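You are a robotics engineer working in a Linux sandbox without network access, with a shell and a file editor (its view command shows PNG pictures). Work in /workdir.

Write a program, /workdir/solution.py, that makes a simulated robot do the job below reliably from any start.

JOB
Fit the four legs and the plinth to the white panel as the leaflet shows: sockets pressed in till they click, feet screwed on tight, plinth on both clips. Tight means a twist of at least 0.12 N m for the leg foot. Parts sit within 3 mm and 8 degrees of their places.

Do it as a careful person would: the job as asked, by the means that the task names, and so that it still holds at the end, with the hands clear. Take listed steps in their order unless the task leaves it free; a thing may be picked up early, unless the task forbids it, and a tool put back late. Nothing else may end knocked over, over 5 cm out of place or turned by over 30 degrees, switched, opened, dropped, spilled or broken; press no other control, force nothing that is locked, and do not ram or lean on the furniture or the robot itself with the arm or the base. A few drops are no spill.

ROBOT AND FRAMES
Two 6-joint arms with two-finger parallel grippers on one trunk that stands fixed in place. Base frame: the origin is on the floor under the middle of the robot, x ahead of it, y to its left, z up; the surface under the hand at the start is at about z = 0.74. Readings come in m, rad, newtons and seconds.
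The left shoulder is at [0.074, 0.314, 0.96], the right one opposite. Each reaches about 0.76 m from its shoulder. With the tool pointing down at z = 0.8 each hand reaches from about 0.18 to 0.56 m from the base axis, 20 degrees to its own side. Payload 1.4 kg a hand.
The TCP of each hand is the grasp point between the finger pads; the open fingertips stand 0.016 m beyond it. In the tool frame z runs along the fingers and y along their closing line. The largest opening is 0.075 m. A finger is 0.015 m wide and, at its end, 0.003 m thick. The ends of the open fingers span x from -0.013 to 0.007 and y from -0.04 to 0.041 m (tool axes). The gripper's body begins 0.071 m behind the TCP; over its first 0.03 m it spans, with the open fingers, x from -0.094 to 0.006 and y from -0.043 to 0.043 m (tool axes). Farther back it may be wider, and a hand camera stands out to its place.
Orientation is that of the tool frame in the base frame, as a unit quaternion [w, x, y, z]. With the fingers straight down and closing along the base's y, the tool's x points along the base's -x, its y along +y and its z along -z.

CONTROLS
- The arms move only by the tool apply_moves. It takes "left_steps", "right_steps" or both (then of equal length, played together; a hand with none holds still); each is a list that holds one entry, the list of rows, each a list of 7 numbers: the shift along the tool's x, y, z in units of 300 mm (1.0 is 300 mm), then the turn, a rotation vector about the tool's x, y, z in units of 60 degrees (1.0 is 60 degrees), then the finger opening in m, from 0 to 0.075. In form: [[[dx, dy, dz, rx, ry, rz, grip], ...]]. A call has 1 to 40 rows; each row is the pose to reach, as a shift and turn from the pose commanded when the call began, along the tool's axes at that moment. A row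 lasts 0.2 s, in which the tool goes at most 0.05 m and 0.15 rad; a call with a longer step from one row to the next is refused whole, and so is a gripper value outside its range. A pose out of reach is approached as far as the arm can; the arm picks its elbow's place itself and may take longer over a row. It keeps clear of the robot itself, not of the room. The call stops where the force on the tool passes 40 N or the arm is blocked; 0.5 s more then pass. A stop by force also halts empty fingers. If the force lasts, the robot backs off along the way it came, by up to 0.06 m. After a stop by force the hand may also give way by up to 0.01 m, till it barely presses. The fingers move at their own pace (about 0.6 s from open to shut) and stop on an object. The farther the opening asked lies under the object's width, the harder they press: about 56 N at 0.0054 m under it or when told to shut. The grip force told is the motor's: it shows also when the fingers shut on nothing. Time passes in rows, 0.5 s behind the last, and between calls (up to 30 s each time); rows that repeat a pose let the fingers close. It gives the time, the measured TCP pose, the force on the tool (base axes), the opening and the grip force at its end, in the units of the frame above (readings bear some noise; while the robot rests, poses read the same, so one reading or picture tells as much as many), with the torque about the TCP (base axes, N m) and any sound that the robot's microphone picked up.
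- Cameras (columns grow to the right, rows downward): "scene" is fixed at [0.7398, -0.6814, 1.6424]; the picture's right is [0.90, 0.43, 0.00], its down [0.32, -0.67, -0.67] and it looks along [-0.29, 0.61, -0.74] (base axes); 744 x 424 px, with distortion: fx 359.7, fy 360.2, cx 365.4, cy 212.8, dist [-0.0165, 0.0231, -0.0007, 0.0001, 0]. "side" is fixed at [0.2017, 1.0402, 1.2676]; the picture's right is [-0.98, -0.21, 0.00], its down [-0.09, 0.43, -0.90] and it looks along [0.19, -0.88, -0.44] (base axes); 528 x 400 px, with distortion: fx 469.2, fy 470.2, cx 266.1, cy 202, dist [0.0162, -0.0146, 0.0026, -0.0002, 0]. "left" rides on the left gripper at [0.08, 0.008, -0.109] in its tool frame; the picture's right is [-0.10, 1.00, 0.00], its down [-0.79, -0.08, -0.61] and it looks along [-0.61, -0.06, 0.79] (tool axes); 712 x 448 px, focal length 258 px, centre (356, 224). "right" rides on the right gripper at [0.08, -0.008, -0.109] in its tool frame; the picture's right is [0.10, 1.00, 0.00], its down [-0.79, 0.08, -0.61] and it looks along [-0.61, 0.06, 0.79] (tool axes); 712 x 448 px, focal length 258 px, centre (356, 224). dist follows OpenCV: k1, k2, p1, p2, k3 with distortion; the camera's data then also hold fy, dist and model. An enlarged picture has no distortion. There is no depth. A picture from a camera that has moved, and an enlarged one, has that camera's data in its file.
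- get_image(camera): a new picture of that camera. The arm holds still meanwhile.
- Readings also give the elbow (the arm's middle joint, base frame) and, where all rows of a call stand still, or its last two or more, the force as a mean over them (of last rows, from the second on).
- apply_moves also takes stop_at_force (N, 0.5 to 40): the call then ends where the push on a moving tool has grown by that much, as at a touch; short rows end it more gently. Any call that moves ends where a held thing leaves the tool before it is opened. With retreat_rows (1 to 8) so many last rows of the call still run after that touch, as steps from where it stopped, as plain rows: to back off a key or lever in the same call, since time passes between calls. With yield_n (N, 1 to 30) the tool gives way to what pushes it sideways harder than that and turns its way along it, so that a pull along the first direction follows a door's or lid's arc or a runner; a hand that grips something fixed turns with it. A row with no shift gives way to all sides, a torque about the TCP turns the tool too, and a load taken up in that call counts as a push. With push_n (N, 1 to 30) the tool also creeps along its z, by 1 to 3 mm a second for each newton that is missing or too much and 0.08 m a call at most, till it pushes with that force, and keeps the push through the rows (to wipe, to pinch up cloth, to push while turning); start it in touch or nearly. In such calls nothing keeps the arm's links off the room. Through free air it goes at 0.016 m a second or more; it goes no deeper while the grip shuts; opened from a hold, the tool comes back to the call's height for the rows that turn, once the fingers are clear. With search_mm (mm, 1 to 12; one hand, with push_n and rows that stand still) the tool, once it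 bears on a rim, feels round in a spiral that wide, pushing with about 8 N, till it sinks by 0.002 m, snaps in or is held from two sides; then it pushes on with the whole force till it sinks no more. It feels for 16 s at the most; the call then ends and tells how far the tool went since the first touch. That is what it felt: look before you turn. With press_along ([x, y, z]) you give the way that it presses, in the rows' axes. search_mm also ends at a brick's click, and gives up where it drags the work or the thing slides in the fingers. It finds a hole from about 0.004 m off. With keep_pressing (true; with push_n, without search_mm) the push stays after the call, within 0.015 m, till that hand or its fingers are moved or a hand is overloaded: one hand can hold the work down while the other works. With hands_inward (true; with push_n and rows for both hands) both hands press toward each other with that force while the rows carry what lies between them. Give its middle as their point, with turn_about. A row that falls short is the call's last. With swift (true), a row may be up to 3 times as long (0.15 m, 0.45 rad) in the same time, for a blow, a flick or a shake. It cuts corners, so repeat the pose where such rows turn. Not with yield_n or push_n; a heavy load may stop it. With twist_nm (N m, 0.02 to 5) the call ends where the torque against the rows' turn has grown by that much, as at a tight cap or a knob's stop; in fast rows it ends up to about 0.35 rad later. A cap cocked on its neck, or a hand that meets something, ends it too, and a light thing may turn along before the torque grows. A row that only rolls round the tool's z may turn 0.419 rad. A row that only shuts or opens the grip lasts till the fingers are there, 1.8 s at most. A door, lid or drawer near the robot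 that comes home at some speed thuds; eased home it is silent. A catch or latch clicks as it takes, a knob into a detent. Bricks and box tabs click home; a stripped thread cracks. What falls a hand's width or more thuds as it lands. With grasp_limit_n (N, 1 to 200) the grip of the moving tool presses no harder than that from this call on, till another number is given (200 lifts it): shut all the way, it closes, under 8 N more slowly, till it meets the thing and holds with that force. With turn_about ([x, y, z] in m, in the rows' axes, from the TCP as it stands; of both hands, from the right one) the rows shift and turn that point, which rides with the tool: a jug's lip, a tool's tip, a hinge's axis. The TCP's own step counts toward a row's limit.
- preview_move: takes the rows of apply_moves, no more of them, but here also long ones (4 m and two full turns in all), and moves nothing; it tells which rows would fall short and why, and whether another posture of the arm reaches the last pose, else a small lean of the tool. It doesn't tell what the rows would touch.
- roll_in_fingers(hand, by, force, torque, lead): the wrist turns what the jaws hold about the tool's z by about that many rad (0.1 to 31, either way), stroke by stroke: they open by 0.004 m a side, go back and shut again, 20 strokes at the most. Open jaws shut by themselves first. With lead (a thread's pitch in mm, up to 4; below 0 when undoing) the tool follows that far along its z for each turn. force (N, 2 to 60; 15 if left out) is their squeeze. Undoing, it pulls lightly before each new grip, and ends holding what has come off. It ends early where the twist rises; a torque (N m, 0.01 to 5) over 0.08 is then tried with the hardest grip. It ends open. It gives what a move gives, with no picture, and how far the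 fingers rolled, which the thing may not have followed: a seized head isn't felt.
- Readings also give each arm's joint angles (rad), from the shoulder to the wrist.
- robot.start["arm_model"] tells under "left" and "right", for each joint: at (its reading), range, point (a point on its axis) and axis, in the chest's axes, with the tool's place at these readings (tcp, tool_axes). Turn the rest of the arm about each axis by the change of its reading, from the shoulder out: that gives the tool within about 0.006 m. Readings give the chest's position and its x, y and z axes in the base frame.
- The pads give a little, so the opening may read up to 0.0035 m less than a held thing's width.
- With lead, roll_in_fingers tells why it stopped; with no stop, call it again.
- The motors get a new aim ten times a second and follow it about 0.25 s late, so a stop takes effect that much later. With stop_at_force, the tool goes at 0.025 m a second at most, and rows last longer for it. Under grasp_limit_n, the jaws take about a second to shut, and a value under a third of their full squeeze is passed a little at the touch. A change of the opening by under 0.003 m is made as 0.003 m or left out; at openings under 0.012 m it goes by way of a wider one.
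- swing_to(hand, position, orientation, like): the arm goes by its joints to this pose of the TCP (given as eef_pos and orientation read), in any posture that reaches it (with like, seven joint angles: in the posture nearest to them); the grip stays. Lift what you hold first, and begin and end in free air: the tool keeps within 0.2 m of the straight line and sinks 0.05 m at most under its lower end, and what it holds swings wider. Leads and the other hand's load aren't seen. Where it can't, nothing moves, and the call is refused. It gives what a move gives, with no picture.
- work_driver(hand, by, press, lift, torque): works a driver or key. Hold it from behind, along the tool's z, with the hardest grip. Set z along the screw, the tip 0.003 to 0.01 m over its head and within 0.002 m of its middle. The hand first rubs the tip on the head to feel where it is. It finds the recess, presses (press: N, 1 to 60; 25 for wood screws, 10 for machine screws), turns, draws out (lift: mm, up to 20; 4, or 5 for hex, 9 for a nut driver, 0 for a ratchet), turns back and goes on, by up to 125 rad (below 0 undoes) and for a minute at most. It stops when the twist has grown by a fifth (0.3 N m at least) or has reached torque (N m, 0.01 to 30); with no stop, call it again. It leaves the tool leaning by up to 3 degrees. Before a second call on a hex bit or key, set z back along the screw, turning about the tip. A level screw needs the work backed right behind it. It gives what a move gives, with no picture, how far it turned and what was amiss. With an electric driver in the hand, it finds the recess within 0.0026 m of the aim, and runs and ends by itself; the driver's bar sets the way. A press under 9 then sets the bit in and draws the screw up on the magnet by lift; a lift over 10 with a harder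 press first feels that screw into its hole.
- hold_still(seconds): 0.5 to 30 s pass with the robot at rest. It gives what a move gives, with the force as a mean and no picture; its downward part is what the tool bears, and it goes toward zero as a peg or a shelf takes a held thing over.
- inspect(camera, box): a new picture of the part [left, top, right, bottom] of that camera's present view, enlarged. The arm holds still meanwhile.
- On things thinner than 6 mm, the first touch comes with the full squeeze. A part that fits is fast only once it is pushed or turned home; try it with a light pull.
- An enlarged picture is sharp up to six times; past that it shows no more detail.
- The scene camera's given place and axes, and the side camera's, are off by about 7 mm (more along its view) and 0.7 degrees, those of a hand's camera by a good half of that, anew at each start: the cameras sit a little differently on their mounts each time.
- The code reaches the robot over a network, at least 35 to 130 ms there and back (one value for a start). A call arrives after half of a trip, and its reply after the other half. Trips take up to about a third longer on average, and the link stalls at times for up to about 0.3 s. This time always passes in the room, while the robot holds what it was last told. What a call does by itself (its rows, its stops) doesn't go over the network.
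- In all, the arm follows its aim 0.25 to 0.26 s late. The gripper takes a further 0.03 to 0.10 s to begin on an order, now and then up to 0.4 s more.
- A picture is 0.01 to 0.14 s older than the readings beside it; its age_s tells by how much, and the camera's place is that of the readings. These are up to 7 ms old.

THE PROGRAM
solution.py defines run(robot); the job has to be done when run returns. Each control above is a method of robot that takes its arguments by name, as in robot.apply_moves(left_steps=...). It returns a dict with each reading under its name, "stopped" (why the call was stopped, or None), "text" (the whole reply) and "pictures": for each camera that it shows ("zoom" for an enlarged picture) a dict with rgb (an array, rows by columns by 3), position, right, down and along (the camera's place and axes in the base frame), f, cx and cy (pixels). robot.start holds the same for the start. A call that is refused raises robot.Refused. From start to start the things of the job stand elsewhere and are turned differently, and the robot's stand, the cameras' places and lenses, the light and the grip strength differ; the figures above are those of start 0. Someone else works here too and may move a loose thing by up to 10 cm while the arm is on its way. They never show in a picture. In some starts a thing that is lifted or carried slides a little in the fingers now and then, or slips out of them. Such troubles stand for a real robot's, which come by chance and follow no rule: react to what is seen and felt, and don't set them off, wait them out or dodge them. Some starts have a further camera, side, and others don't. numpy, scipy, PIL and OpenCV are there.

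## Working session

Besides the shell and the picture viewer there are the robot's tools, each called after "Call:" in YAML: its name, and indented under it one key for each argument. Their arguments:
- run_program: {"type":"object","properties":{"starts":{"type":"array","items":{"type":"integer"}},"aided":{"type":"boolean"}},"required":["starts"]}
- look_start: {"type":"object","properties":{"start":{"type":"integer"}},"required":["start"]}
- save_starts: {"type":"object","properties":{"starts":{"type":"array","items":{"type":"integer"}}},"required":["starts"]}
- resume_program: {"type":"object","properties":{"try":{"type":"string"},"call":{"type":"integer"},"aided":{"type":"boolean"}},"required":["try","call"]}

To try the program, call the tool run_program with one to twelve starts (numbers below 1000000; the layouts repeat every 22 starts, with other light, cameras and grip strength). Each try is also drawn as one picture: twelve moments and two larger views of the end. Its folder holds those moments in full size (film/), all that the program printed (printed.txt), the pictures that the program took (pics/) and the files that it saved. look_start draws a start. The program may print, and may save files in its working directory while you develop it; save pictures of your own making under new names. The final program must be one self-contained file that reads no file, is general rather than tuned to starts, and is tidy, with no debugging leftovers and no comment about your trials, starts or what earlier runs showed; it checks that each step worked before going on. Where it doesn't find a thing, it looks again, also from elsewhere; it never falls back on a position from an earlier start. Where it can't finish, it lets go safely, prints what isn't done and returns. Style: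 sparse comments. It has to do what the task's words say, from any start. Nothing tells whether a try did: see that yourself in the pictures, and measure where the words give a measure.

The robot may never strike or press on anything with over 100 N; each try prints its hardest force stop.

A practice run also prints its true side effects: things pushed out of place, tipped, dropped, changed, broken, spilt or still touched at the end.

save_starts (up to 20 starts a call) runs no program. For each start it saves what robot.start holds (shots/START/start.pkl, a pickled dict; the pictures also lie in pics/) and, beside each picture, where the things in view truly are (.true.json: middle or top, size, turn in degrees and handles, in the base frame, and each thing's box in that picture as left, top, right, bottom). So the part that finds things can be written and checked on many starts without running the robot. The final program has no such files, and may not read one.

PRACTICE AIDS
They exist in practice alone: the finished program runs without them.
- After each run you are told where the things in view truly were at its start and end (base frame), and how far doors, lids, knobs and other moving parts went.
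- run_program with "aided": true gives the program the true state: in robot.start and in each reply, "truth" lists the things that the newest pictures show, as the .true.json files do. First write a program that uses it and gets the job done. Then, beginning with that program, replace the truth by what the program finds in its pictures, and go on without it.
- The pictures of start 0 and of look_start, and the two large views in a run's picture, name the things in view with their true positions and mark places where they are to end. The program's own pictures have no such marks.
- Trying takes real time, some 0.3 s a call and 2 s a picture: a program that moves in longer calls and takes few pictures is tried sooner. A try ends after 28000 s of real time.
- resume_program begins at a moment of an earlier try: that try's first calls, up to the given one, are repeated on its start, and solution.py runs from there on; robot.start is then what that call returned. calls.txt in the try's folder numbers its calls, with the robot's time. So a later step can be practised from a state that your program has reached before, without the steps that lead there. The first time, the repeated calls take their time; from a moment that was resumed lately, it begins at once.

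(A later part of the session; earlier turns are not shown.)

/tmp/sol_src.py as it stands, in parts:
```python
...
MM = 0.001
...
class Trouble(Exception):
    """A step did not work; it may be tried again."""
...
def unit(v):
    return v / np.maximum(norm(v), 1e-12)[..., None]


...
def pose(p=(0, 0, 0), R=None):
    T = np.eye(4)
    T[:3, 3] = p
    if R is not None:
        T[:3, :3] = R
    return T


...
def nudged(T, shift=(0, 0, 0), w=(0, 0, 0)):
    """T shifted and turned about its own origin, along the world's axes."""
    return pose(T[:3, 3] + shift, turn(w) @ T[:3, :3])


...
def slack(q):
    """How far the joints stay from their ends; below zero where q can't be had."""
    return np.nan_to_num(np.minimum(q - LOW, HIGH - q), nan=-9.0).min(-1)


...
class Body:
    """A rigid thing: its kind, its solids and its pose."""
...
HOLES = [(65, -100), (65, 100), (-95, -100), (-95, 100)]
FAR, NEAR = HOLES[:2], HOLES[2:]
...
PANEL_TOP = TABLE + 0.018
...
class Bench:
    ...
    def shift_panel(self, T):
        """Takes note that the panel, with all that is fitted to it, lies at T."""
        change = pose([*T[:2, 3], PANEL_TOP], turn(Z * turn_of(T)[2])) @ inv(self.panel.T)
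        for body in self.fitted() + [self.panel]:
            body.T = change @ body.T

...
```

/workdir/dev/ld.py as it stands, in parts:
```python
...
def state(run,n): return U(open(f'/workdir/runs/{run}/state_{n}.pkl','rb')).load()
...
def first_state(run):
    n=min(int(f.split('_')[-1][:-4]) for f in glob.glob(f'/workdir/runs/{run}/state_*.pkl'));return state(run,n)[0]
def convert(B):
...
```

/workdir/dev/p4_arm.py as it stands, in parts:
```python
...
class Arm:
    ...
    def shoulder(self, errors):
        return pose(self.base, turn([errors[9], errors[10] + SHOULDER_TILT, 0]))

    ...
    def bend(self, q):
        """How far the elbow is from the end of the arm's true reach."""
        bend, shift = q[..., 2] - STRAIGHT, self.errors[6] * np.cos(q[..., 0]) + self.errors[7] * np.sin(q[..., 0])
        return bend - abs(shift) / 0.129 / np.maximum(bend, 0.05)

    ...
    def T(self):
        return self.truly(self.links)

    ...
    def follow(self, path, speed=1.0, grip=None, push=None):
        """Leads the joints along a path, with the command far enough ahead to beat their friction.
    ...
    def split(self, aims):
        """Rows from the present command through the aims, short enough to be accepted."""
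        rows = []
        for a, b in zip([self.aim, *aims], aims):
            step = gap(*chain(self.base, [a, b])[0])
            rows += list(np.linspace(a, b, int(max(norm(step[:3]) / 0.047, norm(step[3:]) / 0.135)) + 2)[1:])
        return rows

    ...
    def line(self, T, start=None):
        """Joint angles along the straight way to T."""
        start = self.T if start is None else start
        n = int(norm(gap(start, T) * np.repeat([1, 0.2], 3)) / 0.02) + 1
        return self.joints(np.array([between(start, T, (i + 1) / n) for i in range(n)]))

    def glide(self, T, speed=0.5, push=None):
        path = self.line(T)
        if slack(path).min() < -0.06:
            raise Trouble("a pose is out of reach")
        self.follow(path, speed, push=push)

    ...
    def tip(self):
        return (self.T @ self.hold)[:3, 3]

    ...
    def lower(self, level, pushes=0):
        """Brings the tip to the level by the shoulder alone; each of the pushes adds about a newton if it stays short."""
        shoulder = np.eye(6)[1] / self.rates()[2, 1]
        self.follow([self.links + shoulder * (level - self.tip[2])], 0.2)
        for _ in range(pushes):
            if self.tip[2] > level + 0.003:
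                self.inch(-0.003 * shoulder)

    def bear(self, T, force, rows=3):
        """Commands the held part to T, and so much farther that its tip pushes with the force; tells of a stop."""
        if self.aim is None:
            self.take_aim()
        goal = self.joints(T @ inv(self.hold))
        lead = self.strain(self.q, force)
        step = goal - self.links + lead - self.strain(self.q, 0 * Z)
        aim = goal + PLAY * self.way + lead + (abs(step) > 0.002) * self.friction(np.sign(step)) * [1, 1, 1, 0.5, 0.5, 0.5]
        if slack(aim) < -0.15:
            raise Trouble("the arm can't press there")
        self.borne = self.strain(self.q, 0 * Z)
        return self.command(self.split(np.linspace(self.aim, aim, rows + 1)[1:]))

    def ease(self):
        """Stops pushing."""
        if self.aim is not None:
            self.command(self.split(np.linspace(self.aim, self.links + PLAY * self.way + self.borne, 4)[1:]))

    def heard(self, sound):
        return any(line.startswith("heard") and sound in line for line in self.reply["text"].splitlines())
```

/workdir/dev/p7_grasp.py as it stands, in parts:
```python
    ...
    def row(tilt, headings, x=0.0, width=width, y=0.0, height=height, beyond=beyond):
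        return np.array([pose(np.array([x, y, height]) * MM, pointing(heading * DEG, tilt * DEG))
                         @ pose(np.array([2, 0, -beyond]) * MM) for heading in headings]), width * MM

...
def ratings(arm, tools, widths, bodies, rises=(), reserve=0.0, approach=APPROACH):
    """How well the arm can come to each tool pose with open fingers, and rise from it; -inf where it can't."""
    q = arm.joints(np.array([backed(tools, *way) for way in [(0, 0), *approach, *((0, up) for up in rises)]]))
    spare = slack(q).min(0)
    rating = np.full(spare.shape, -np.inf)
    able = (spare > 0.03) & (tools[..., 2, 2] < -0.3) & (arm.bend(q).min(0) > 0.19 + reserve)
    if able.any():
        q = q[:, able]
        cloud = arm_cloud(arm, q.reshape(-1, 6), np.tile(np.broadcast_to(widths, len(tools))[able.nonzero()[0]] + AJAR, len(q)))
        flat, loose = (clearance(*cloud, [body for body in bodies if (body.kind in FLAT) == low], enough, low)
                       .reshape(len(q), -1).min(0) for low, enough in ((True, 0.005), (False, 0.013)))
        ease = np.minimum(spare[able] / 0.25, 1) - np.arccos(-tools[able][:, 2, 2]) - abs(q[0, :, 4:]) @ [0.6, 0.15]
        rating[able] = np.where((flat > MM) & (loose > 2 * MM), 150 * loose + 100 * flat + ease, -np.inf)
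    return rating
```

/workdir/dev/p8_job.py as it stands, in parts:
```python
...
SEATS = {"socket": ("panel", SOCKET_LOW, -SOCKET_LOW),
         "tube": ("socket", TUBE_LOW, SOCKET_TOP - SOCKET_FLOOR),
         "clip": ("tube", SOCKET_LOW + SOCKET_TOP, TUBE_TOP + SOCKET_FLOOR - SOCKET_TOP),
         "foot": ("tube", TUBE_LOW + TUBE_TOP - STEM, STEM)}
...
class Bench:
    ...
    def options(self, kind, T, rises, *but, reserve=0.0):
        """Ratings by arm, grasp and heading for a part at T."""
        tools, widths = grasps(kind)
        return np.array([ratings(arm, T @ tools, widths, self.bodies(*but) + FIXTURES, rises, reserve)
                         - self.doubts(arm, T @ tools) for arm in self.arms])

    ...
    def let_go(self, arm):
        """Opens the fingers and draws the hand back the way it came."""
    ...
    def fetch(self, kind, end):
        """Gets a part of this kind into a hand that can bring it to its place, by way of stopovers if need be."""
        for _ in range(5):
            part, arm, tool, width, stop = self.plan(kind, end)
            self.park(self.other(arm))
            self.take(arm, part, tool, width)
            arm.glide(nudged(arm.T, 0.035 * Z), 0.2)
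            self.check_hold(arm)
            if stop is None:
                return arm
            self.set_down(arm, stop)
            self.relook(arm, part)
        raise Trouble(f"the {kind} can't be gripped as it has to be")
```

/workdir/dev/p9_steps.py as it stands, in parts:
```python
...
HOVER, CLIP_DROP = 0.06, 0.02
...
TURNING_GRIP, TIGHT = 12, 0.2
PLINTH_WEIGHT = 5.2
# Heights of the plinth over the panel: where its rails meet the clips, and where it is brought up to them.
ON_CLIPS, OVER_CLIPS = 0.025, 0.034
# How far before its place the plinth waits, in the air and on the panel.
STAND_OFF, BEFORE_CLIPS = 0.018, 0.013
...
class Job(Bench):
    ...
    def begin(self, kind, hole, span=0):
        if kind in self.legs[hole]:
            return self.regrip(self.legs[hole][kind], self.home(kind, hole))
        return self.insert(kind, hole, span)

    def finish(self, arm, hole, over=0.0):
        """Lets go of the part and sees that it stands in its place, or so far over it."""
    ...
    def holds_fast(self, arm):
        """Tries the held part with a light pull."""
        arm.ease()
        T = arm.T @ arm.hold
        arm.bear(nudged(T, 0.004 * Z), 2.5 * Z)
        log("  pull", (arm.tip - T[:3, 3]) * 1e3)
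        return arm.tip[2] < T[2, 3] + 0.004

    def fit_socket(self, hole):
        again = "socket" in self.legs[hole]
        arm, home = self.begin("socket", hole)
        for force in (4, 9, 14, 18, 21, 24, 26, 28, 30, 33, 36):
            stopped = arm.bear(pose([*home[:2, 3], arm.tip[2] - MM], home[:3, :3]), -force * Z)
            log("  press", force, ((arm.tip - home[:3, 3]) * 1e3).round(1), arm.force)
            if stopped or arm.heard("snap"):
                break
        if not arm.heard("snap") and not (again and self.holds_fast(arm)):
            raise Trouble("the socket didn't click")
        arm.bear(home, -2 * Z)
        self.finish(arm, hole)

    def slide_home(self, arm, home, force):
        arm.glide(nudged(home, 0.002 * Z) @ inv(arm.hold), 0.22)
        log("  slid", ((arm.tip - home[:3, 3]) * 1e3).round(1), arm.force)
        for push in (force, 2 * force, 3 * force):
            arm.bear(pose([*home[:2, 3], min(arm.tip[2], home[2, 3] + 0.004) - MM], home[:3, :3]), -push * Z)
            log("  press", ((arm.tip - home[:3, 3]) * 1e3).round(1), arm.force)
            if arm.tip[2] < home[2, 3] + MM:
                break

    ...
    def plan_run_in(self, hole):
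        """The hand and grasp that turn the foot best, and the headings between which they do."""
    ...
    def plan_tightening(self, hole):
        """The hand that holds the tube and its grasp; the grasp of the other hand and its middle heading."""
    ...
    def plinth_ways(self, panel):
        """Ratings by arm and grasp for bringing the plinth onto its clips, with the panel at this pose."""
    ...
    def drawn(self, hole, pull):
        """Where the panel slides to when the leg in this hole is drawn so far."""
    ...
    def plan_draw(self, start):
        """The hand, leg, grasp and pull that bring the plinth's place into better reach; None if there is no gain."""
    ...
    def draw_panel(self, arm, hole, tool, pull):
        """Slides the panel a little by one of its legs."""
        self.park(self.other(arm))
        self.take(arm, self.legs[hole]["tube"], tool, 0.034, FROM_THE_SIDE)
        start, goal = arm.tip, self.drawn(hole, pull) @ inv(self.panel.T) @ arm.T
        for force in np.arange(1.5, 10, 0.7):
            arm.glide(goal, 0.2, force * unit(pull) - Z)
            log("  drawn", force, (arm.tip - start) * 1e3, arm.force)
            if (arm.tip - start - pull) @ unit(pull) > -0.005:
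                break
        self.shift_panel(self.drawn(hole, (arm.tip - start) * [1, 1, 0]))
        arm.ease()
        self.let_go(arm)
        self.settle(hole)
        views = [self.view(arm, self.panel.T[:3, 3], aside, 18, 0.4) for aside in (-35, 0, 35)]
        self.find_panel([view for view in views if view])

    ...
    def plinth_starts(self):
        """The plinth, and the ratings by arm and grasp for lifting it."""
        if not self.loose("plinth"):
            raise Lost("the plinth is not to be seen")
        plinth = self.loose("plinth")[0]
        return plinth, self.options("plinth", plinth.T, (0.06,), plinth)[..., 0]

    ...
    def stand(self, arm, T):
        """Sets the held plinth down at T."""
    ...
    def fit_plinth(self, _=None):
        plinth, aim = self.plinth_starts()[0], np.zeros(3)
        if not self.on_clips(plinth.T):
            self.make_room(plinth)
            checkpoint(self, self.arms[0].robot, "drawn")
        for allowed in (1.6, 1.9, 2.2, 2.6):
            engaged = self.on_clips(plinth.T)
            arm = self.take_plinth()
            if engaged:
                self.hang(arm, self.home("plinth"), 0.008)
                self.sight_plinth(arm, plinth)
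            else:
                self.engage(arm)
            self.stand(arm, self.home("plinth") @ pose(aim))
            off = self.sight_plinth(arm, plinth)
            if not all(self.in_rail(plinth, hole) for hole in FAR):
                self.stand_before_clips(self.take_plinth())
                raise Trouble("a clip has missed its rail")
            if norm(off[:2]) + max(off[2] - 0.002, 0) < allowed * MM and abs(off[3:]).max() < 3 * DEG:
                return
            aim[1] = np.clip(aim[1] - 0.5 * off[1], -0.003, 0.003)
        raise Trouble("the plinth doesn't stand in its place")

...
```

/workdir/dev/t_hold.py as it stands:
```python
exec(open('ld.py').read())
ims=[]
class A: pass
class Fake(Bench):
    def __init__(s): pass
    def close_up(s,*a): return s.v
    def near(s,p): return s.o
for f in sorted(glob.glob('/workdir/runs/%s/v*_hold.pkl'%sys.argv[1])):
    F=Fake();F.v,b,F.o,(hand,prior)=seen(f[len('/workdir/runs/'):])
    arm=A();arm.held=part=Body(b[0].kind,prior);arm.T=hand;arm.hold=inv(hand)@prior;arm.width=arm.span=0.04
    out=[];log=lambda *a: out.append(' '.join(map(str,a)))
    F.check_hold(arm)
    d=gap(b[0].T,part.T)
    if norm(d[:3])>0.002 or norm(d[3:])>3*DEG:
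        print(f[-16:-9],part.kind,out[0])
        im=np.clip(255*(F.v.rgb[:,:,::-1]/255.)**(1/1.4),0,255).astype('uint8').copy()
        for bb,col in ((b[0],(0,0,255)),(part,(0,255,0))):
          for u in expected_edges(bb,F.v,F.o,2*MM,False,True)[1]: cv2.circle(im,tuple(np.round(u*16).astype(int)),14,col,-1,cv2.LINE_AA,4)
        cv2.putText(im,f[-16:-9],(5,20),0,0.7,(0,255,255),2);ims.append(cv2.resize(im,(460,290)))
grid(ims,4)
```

```bash
cd /workdir; dev/L 054_start5 | sed -n '/t240 t277/,+24p' | grep -v "^  \[v\|swing_to" | cut -c1-150; for s in 5 11 13; do dev/L 054_start$s | grep "poke\|drag\|sink\|slid \|clip off\|#####" | sed 's/\] \[.*/]/' | tr -d '\n' | sed 's/#####/\n/g; s/  */ /g' | cut -c1-330; done
```

```text
##### fit_socket (65, -100) t240 t277
relook socket 0.70 152 [ 0.2 -1.2  2.2  2.   3.  -0. ]
  correct [-0.3 -1.2 -1.8 -2.2  0.3 -1.5] [-1.3 -0.3  8.  -6.5 -1.9  0.5]
  correct [-0.4 -1.7 -2.6 -4.6  4.2 -2.8] [-1.8  5.   0.   0.6 -2.9 -0.1]
grasp miss [ 0.4  1.7  2.6  4.6 -4.2  2.8] open 0.075
  width 0.0409 0.043000000000000003
  press 4 [-0.6 -1.2  4.9] [-7.8 -4.4  6. ]
  press 9 [-2.5 -1.9  4. ] [ 1.9 -0.9 10. ]
  press 14 [-3.3 -2.4  4.3] [-6.9 -4.8 15.2]
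  press 18 [-4.  -2.7  4.3] [-4.9 -2.5 20.1]
  #241 t303 apply_moves  heard: snap
  press 21 [-6.2 -3.6 -0.2] [ 1.   0.8 21.3]
relook socket 0.71 153 [-0.2 -1.1 -1.9 -4.6  7.5 -0. ]
== checkpoint 247 fit_socket
##### fit_socket (65, 100) t240 t310
plan socket value 3.81 left [0.5005 0.3165 0.7668] lean 1 tilt 15 None
relook socket 0.74 146 [  0.2  -0.3   0.3  -2.6 -15.3   0.1]
  correct [ 0.7  0.8 -1.4  1.4 -3.3 -0.9] [ 1.2  2.1  2.6 -8.1  0.7 -2.4]
  correct [-1.5  0.2 -0.4 -2.3  0.4 -3.8] [ 1.5 -4.   9.  -4.5 -3.5 -4.6]

 fit_socket (65, -100) t69 t129 poke [-2.4 0.7 0.7] drag [-0.6 1.1 -0.9] drag [-0.2 0.8 -1.3] drag [-0.2 1.2 -1.4] drag [ 0. 1.2 -1.4] drag [ 0.4 1.2 -1.6] drag [ 0.6 1.5 -1.5] drag [ 0.7 1.4 -1.6] drag [ 3.8 1.3 -3.9]
 fit_socket (65, -100) t240 t277
 fit_socket (65, 100) t240 t310 poke [-2.7 -0.6 -1. ] drag [-1.7 -0.4 -2.4] drag [-1.3 -0.4 -2.6] drag [-0.9 -0.4 -2.6] drag [ 1.8 -0.4 -5. ]
 fit_socket (-95, -100) t355 t315 poke [-3.7 -1.1 -0.2] drag [-2.1 -1.4 -2. ] drag [-2. -0.9 -2. ] drag [-1.6 -0.9 -1.9] drag [-1.1 -0.9 -2. ] drag [ 3.2 0.8 -5.1]
 fit_socket (-95, 100) t402 t315 poke [-0.3 -1.1 -3.3] drag [ 0. -0.6 -4.8]
 fit_tube (65, -100) t442 t315 poke [-3.3 -0.8 -1.2] drag [ -1. 1.3 -11.2] sink [ -0.3 1.2 -20. ] slid [ 0.7 -0.8 3.4]
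 fit_tube (65, 100) t482 t315 poke [-2.1 0.4 -5.2] sink [ -1.5 0.6 -14.1] slid [ 0.7 -0.8 1.3]
 fit_tube (-95, -100) t514 t315 poke [-2. -0.7 -6.4] sink [ -0.8 -0.6 -16.1] slid [ 1. -1.2 0.9]
 fit_tube (-95, 100) t550 t315 poke [-1.4 0.7 -6.7] sink [ -0.4 0.1 -13.9] slid [ 0.3 -0.7 2.5]
 fit_clip (65, -100) t583 t315 poke [-4.5 -0.4 -0.1] drag [-1.1 -0.3 -1.1] drag [ 0.3 -0.3 -1.5] drag [ 2. -0.2 -1.3] drag [ 4.4 -0.4 -1.4] drag [ 6.6 -0.4 -1.6] drag [ 8.6 -0.3 -1.8] drag [10.6 1.3 -2. ] drag [15.1 1.1 -8.6] sink [ 9. 0.2 -23.7] slid [-0.3 -0.9 2. ]clip off 2.4359116002608077clip off -0.3102004941551129
 fit_clip (65, 100) t702 t710 poke [-4.6 0.1 0.3] drag [-2.5 0.5 -0.2] drag [-1.8 1.1 -1. ] drag [-0.5 0.6 -1.1] drag [ 0.9 -0.1 -1.1] drag [ 4. -1.2 -1.1] drag [ 6.9 -1.4 -0.6] drag [ 7.6 0.1 -0.7] drag [ 8.6 -0.1 -0.4] drag [ 9.6 -0.2 -0.4] poke [-1.2 1.2 -0.6] drag [ 2.4 1.5 -1.6] drag [ 5.6 2.6 -1.8] drag [ 6.6 2. -1.8] drag
 fit_plinth None t796 t719clip off 10.387974604132369clip off 1.3063803291960854clip off -1.030151626249692clip off 1.5659954143601231clip off 2.5918790570076644clip off 1.5595970153056773clip off 1.950605468323495

 fit_socket (65, -100) t66 t122 poke [-1. -0. -1.4] drag [-0.6 0.5 -4.1]
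 fit_socket (65, 100) t175 t122 poke [-0.3 -0.2 -3.3] drag [ 0.3 -0.2 -5.6]
 fit_socket (-95, -100) t206 t122 poke [-1.8 -0.2 -0.9] drag [-1. 0.3 -2.1] drag [ 1.8 -0. -4.9]
 fit_socket (-95, 100) t242 t122 poke [-0.5 0.1 -3.2] drag [-1.1 -0.2 -4.1]
 fit_tube (65, -100) t275 t122 poke [-2.4 0.8 -2.2] drag [ -0.7 0.7 -14.1] sink [ -0.1 0.7 -22.4] slid [ 0.6 -0.4 3.2]
 fit_tube (65, 100) t309 t122 poke [-5.7 -0.9 0.1] drag [-4.8 -0.8 -1. ] drag [-4.2 -0.3 -1.9] drag [-3.6 -0.4 -1.8] drag [-1.6 -0.5 -2.4] drag [-0.9 -0.5 -2.8] drag [ 8. 0. -9.8] sink [ 5.2 0.3 -17.3] slid [ 1.4 -0.6 1.2]
 fit_tube (-95, -100) t352 t122 poke [-4.1 -0.2 0.3] drag [-3.3 0.3 -1.4] drag [-2.7 0.6 -1.7] drag [-2. 0.3 -1.8] drag [ 2.7 0.8 -8.4] sink [ -0.1 0.6 -16.5] slid [ 0.7 -0.7 1.6]
 fit_tube (-95, 100) t397 t122 poke [-1.1 -0. -6.3] sink [ -0.6 -0.4 -14.2] slid [ 0.4 -0.6 1.3]
 fit_clip (65, -100) t431 t122 poke [-3. -0.1 -1. ] drag [ 1. -1.4 -2.2] drag [ 8.7 -0.8 -6.7] sink [ 5.4 -1. -18.2] slid [-0.4 0.6 2.3]clip off 0.3072737853852894
 fit_clip (65, 100) t473 t481
 fit_clip (65, 100) t547 t583 poke [-3.6 1.1 -1.2] drag [-0.7 1.1 -1. ] drag [ 3.3 1.1 -1.3] drag [ 9.5 0.8 -9.8] sink [ 5.6 -0.1 -21.6] slid [ 1. -1.3 3. ]clip off -1.056812264802836
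 fit_plinth None t639 t583clip off 0.5289119198951432clip off -0.9779500038069129clip off 0.8648735379942162clip off 2.9955125678563164
 fit_plinth None t880 t916clip off 1.1207227475260246clip off 0.8566741102869332clip off 0.40614809149954206clip off 0.5540910383998329clip off -0.11605200733372531clip off 0.07785692811774758clip off -0.581269410216438clip off 0.10562959119651508

 fit_socket (65, -100) t74 t132 poke [-1.1 0. -2.5] drag [-1.3 0.5 -6.5]
 fit_socket (65, 100) t186 t132 poke [-0.5 0.4 -1.9] drag [-0.2 0.4 -4.5]
 fit_socket (-95, -100) t226 t132 poke [-2.6 0.4 -0.8] drag [-1.9 0.8 -1.3] drag [ 1. 0.7 -3.8]
 fit_socket (-95, 100) t266 t132 poke [-1.7 -0.4 0.9] drag [-2. 0.1 1.1] drag [-1.4 0.7 0.1] drag [-1.2 0.9 -0.2] drag [-0.8 1. -0.6] drag [-0.2 0.9 -0.9] drag [-0.1 1.1 -1.1] drag [-0.1 1.1 -1.1] drag [-0.1 1.1 -1.1] drag [-0.1 1.2 -1.2] poke [-1.9 -0.9 1.4] drag [-2.1 0.7 0.8] drag [-1.6 1. 0.1] drag [-1.1 1. -0.4] drag [-0.9 
 fit_tube (65, -100) t367 t132 poke [-1.7 0.4 -5.4] sink [ -0.3 0.7 -14.5] slid [ 0.7 -0.3 0.7]
 fit_tube (65, 100) t404 t132 poke [-0.3 0.5 -5.1] sink [ 0.4 0.3 -13.6] slid [ 0.8 -0. 1.3]
 fit_tube (-95, -100) t442 t132 poke [-0.8 1.3 -6.6] sink [ 0.2 0.9 -16.1] slid [ 0.3 -0.8 1.8]
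 fit_tube (-95, 100) t476 t132 poke [-1.8 0.1 -6.2] sink [ -1.6 0.6 -13.8] slid [0.9 0.3 1.3]
 fit_clip (65, -100) t516 t132 poke [-4.8 0. -3.2] drag [-0.4 0.3 -4.2] sink [-2.8 0.2 -2.4] sink [-2.7 0.8 -3.6] sink [-2.7 0.8 -3.6] poke [-1. 1.5 -3.7] drag [ 2.6 1.4 -9.3] sink [ 2.4 0.4 -17.2] slid [ 1. -0.7 4.1]clip off -0.49450561752671796
 fit_clip (65, 100) t610 t618 poke [-2.1 -0.2 -2.2] drag [ 6.1 1. -10.1] sink [ 5.1 0.6 -19.3] slid [-0.2 -0. 1.7]clip off -0.43767201175300374
 fit_plinth None t675 t625clip off -0.38732556953555486clip off -0.27980582565875256clip off 0.4923335536263178clip off 0.5438690388774279
 fit_plinth None t923 t961clip off 0.4175313358566974clip off 1.1689985698493899clip off 0.11666678380534908clip off 0.6625201191807526
```

```bash
cd /workdir/dev; python3 - <<'E'
s=open('p4_arm.py').read()
s=s.replace('''    def bear(self, T, force, rows=3):''','''    def rise(self, by):
        """Lifts the tip straight up as far as the arm reaches well, and the rest of the way from the shoulder."""
        level, path = self.tip[2] + by, self.line(nudged(self.T, by * Z))
        good = np.cumprod((slack(path) > -0.06) & (self.bend(path) > 0.15)) > 0
        if good.any():
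            self.follow(path[good], 0.2)
        if not good.all():
            self.lower(level)

    def bear(self, T, force, rows=3):''')
open('p4_arm.py','w').write(s)

s=open('p7_grasp.py').read()
s=s.replace('''    spare = slack(q).min(0)
''','''    spare, bend = slack(q).min(0), arm.bend(q).min(0) - reserve
''')
s=s.replace("(arm.bend(q).min(0) > 0.19 + reserve)","(bend > 0.19)")
s=s.replace('''        rating[able] = np.where(''','''        ease -= 1.5 * np.maximum(0.4 - bend[able], 0)
        rating[able] = np.where(''')
open('p7_grasp.py','w').write(s)

s=open('p8_job.py').read()
s=s.replace("            arm.glide(nudged(arm.T, 0.035 * Z), 0.2)\n","            arm.rise(0.035)\n")
open('p8_job.py','w').write(s)

s=open('p9_steps.py').read()
old=s[s.index("    def fit_socket(self"):s.index("    def slide_home")]
new='''    def clicks(self, arm, home):
        """Pushes harder and harder on the held socket; tells whether it clicked."""
        for force in (4, 9, 14, 18, 21, 24, 26, 28, 30, 33, 36):
            stopped = arm.bear(pose([*home[:2, 3], arm.tip[2] - MM], home[:3, :3]), -force * Z)
            log("  press", force, ((arm.tip - home[:3, 3]) * 1e3).round(1), arm.force)
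            if stopped or arm.heard("snap"):
                break
        return arm.heard("snap")

    def fit_socket(self, hole):
        for _ in range(2):
            again = "socket" in self.legs[hole]
            arm, home = self.begin("socket", hole)
            if self.clicks(arm, home) or again and self.holds_fast(arm):
                arm.bear(home, -2 * Z)
                return self.finish(arm, hole)
            arm.ease()
            self.let_go(arm)
        raise Trouble("the socket didn't click")

'''
s=s.replace(old,new)
s=s.replace("force * unit(pull) - Z)","force * unit(pull) - 4 * Z)")
s=s.replace("for force in np.arange(1.5, 10, 0.7):","for force in np.arange(2.5, 13, 0.8):")
s=s.replace('''        plinth, aim = self.plinth_starts()[0], np.zeros(3)
''','''        plinth, missed = self.plinth_starts()[0], np.zeros(3)
''')
s=s.replace("for allowed in (1.6, 1.9, 2.2, 2.6):","for allowed in (2.0, 2.2, 2.4, 2.6):")
s=s.replace('''            self.stand(arm, self.home("plinth") @ pose(aim))
''','''            self.stand(arm, self.home("plinth") @ pose(-missed - CREEP * [1, -arm.sign, 0]))
''')
s=s.replace('''            aim[1] = np.clip(aim[1] - 0.5 * off[1], -0.003, 0.003)
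''','''            missed = np.clip(missed + 0.5 * off[:3] * [1, 1, 0], -0.002, 0.002)
''')
s=s.replace('''PLINTH_WEIGHT = 5.2
''','''PLINTH_WEIGHT = 5.2
# The plinth creeps away from the arm while the panel takes its weight.
CREEP = np.array([1.0, 2.1, 0]) * MM
''')
open('p9_steps.py','w').write(s)
E
cat t_hold.py | head -5; cat > /tmp/t.py <<'E'
exec(open('ld.py').read())
def log(*a): pass
import itertools
# worst-case shifts: feasibility of far-hole work and the plinth
for run in ('054_start5','054_start11','054_start13'):
    sts=sorted(int(f.split('_')[-1][:-4]) for f in glob.glob(f'/workdir/runs/{run}/state_*'))
    n=[int(l.split()[2]) for l in open(f'/workdir/runs/{run}/log.txt') if l.startswith('== checkpoint') and 'fit_clip' in l][-1]
    B=state(run,n)[0]
    for h in HOLES:
        f=Body('foot',B.home('foot',h));f.fitted=True;B.legs[h]['foot']=f
    B.things=[b for b in B.things if b.kind!='foot']+[l['foot'] for l in B.legs.values()]
    print(run,B.panel.T[:3,3],[a.errors[6:9] for a in B.arms])
    e0=[a.errors.copy() for a in B.arms]
    for sh in ((-0.028,-0.028),(0.021,0.021)):
        for a,e,x in zip(B.arms,e0,sh): a.errors=e.copy();a.errors[6]=x;a.errors[7]=-a.sign*x*0.3
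        t=time.time();row=[]
        for h in FAR:
            for kind in ('socket','tube','clip','foot'):
                short=CLIP_DROP*(kind=='clip');slide=SEATS[kind][2]*MM-short;order=['socket','tube','clip','foot']
                later=[l[k] for l in B.legs.values() for k in order[order.index(kind):] if k in l]
                row.append(B.options(kind,B.home(kind,h,short),(slide/2,slide+.01,slide+HOVER),*later,reserve=0.3).max())
            try: B.plan_run_in(h);row.append('run')
            except Trouble: row.append('NORUN')
            try: B.plan_tightening(h);row.append('tight')
            except Trouble: row.append('NOTIGHT')
        pl,start=B.plinth_starts();p=B.plan_draw(start)
        w=B.plinth_ways(B.drawn(p[1],p[3]) if p else B.panel.T)
        print('  ',sh,[r if isinstance(r,str) else round(float(r),1) for r in row],'start %.1f'%start.max(),'plinth %.2f'%np.minimum(w,start).max(),p and p[3],'%.0fs'%(time.time()-t))
E
python3 /tmp/t.py
```

```text
exec(open('ld.py').read())
ims=[]
class A: pass
class Fake(Bench):
    def __init__(s): pass
054_start5 [0.4594 0.0009 0.758 ] [array([-0.0081, -0.0021,  0.0019]), array([-0.0274,  0.0027,  0.0037])]
   (-0.028, -0.028) [2.8, 2.8, 2.4, 2.7, 'run', 'tight', 2.9, 2.7, 2.6, 2.7, 'run', 'tight'] start 2.8 plinth 0.65 [-0.06  0.03  0.  ] 4s
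   (0.021, 0.021) [3.2, 3.0, 2.5, 2.9, 'run', 'tight', 3.2, 3.0, 2.7, 2.9, 'run', 'tight'] start 2.8 plinth 2.11 [-0.05  0.03  0.  ] 4s
054_start11 [0.4553 0.0515 0.758 ] [array([ 0.0071,  0.0085, -0.0001]), array([ 0.014 ,  0.0066, -0.0025])]
   (-0.028, -0.028) [2.8, 2.7, 2.6, 2.6, 'run', 'NOTIGHT', 3.0, 2.8, 2.7, 2.7, 'run', 'tight'] start 3.0 plinth -inf None 3s
   (0.021, 0.021) [3.1, 2.9, 2.7, 2.8, 'run', 'tight', 3.2, 3.1, 2.7, 3.0, 'run', 'tight'] start 3.0 plinth 2.08 [-0.05  0.03  0.  ] 5s
054_start13 [0.4078 0.0517 0.758 ] [array([ 0.0198,  0.001 , -0.0045]), array([-0.0077,  0.0021,  0.0006])]
   (-0.028, -0.028) [3.0, 2.8, 2.6, 2.8, 'run', 'tight', 3.2, 3.0, 2.4, 2.9, 'run', 'tight'] start 2.9 plinth 2.08 [-0.06   0.025  0.   ] 4s
   (0.021, 0.021) [3.3, 3.1, 2.6, 3.0, 'run', 'tight', 3.4, 3.3, 2.7, 3.1, 'run', 'tight'] start 2.9 plinth 2.31 [-0.04  0.02  0.  ] 7s
```

```bash
cd /workdir; python3 - <<'E'
import json,glob
for s in range(20):
    th={}
    for f in glob.glob(f'shots/{s}/pics/*.true.json'):
        for t in json.load(open(f))['things']: th[t['name']]=t
    print(s,*[f"{n[:8]} {th[n]['centre'][:2]} {th[n]['yaw']}" for n in th if n in('end unit floor','plinth board') or 'leafl' in n],sep=' | ')
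E
```

```text
0 | plinth b [0.483, -0.346] 176.0
1 | plinth b [0.51, -0.488] 167.0 | end unit [0.46, -0.05] -90.0
2 | plinth b [0.455, -0.43] -172.0 | end unit [0.41, 0.0] -90.0
3 | plinth b [0.495, -0.309] 175.0 | end unit [0.46, 0.1] -90.0
4 | plinth b [0.415, -0.456] -180.0
5 | plinth b [0.569, -0.392] 177.0 | end unit [0.46, 0.0] -90.0
6 | plinth b [0.486, -0.499] 165.0 | end unit [0.41, -0.05] -90.0
7 | plinth b [0.441, -0.384] 178.0
8 | plinth b [0.502, -0.448] -179.0 | end unit [0.46, -0.05] -90.0
9 | plinth b [0.521, -0.52] 171.0 | end unit [0.46, -0.1] -90.0
10 | plinth b [0.486, -0.448] -177.0
11 | plinth b [0.496, -0.395] -177.0
12 | plinth b [0.434, -0.375] 176.0
13 | plinth b [0.439, -0.395] -162.0
14 | plinth b [0.543, -0.483] -160.0
15 | plinth b [0.442, -0.525] -169.0
16 | plinth b [0.46, -0.351] 173.0
17 | plinth b [0.587, -0.332] -155.0
18 | plinth b [0.541, -0.424] 177.0 | end unit [0.46, 0.0] -90.0
19 | plinth b [0.482, -0.495] 175.0
```

```bash
cd /workdir/dev; cat > t_reach.py <<'E'
exec(open('ld.py').read())
def log(*a): pass
run='054_start11'
n=[int(l.split()[2]) for l in open(f'/workdir/runs/{run}/log.txt') if l.startswith('== checkpoint') and 'fit_clip' in l][-1]
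B=state(run,n)[0]
for h in HOLES:
    f=Body('foot',B.home('foot',h));f.fitted=True;B.legs[h]['foot']=f
B.things=[b for b in B.things if b.kind not in('foot','block','high block')]+[l['foot'] for l in B.legs.values()]
leaf=[b for b in B.things if b.kind=='leaflet'][0];print(leaf.T[:3,3])
for x,y in eval(sys.argv[1]):
    T=pose([x,y,PANEL_TOP]);leaf.T=nudged(leaf.T,T[:3,3]-B.panel.T[:3,3]);B.shift_panel(T);B.table=B.panel.T.copy()
    row=[]
    for sh in (0,-0.012,-0.022,-0.03,-0.038):
        for a in B.arms: a.errors=np.zeros(17);a.errors[6]=sh;a.errors[7]=-a.sign*sh*0.2
        t=''
        for h in FAR:
            try: B.plan_tightening(h);t+='t'
            except Trouble: t+='-'
        pl,start=B.plinth_starts();p=B.plan_draw(start)
        w=B.plinth_ways(B.drawn(p[1],p[3]) if p else B.panel.T)
        row.append('%s %5.1f k%2d %s'%(t,np.minimum(w,start).max(),np.minimum(w,start).argmax()%w.shape[1],(p[3][:2]*1e3).round().astype(int) if p else '         '))
    print(x,y,' | '.join(row),flush=True)
E
python3 t_reach.py "[(.46,.1),(.46,.05),(.46,0),(.46,-.1),(.41,.1),(.41,.05)]"
```

```text
[0.714 0.16  0.74 ]
0.46 0.1 tt   0.7 k 5 [-40  30] | -t   0.8 k 5 [-60  30] | -t  -inf k 0           | --  -inf k 0           | --  -inf k 0          
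0.46 0.05 tt   2.0 k 4 [-50  40] | tt   0.7 k 5 [-50  35] | tt   0.7 k 5 [-60  30] | tt  -inf k 0           | -t  -inf k 0          
0.46 0 tt   2.1 k 4 [-50  25] | tt   2.1 k 4 [-60  35] | tt   0.7 k 5 [-50  35] | tt  -inf k 0           | --  -inf k 0          
0.46 -0.1 -t   2.1 k 3 [-50  45] | --   1.9 k 4 [-50  45] | --   0.6 k 5 [-50  35] | --   0.6 k 5 [-60  40] | --  -inf k 0          
0.41 0.1 tt   2.3 k 3 [-50   5] | tt   2.1 k 4 [-50   5] | tt   1.9 k 4 [-60  25] | tt   0.8 k 5 [-50  40] | -t  -inf k 0          
0.41 0.05 tt   2.3 k 3 [-40  20] | tt   2.2 k 3 [-50  30] | tt   2.1 k 4 [-50  30] | tt   2.0 k 4 [-60  30] | tt   0.7 k 5 [-50  40]
```

```bash
cd /workdir; ls; ls dev; wc -l dev/p*.py dev/h.py; cat dev/t_reach.py
```

```text
dev
pics
runs
shots
solution.py
start0
L
build.py
chk.py
e1.py
e10.py
e11.py
e12.py
e13.py
e14.py
e2.py
e3.py
e4.py
e5.py
e6.py
e7.py
e8.py
e9.py
h.py
lay.py
ld.py
lib0.py
mon.sh
mont.py
old
old1
p1_math.py
p2_shapes.py
p3_vision.py
p4_arm.py
p5_room.py
p6_find.py
p7_grasp.py
p8_job.py
p9_steps.py
plot.py
t_hold.py
t_leg.py
t_lie.py
t_reach.py
t_route.py
tools.py
vidx.py
x1.py
x10.py
x11.py
x12.py
x13.py
x14.py
x15.py
x16.py
x17.py
x18.py
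x19.py
x2.py
x20.py
x21.py
x22.py
x23.py
x24.py
x25.py
x26.py
x27.py
x28.py
x29.py
x3.py
x30.py
x31.py
x4.py
x5.py
x6.py
x7.py
x8.py
x9.py
   183 dev/p1_math.py
   169 dev/p2_shapes.py
   176 dev/p3_vision.py
   362 dev/p4_arm.py
   122 dev/p5_room.py
   303 dev/p6_find.py
    75 dev/p7_grasp.py
   445 dev/p8_job.py
   641 dev/p9_steps.py
    19 dev/plot.py
    72 dev/h.py
  2567 total
exec(open('ld.py').read())
def log(*a): pass
run='054_start11'
n=[int(l.split()[2]) for l in open(f'/workdir/runs/{run}/log.txt') if l.startswith('== checkpoint') and 'fit_clip' in l][-1]
B=state(run,n)[0]
for h in HOLES:
    f=Body('foot',B.home('foot',h));f.fitted=True;B.legs[h]['foot']=f
B.things=[b for b in B.things if b.kind not in('foot','block','high block')]+[l['foot'] for l in B.legs.values()]
leaf=[b for b in B.things if b.kind=='leaflet'][0];print(leaf.T[:3,3])
for x,y in eval(sys.argv[1]):
    T=pose([x,y,PANEL_TOP]);leaf.T=nudged(leaf.T,T[:3,3]-B.panel.T[:3,3]);B.shift_panel(T);B.table=B.panel.T.copy()
    row=[]
    for sh in (0,-0.012,-0.022,-0.03,-0.038):
        for a in B.arms: a.errors=np.zeros(17);a.errors[6]=sh;a.errors[7]=-a.sign*sh*0.2
        t=''
        for h in FAR:
            try: B.plan_tightening(h);t+='t'
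            except Trouble: t+='-'
        pl,start=B.plinth_starts();p=B.plan_draw(start)
        w=B.plinth_ways(B.drawn(p[1],p[3]) if p else B.panel.T)
        row.append('%s %5.1f k%2d %s'%(t,np.minimum(w,start).max(),np.minimum(w,start).argmax()%w.shape[1],(p[3][:2]*1e3).round().astype(int) if p else '         '))
    print(x,y,' | '.join(row),flush=True)
```

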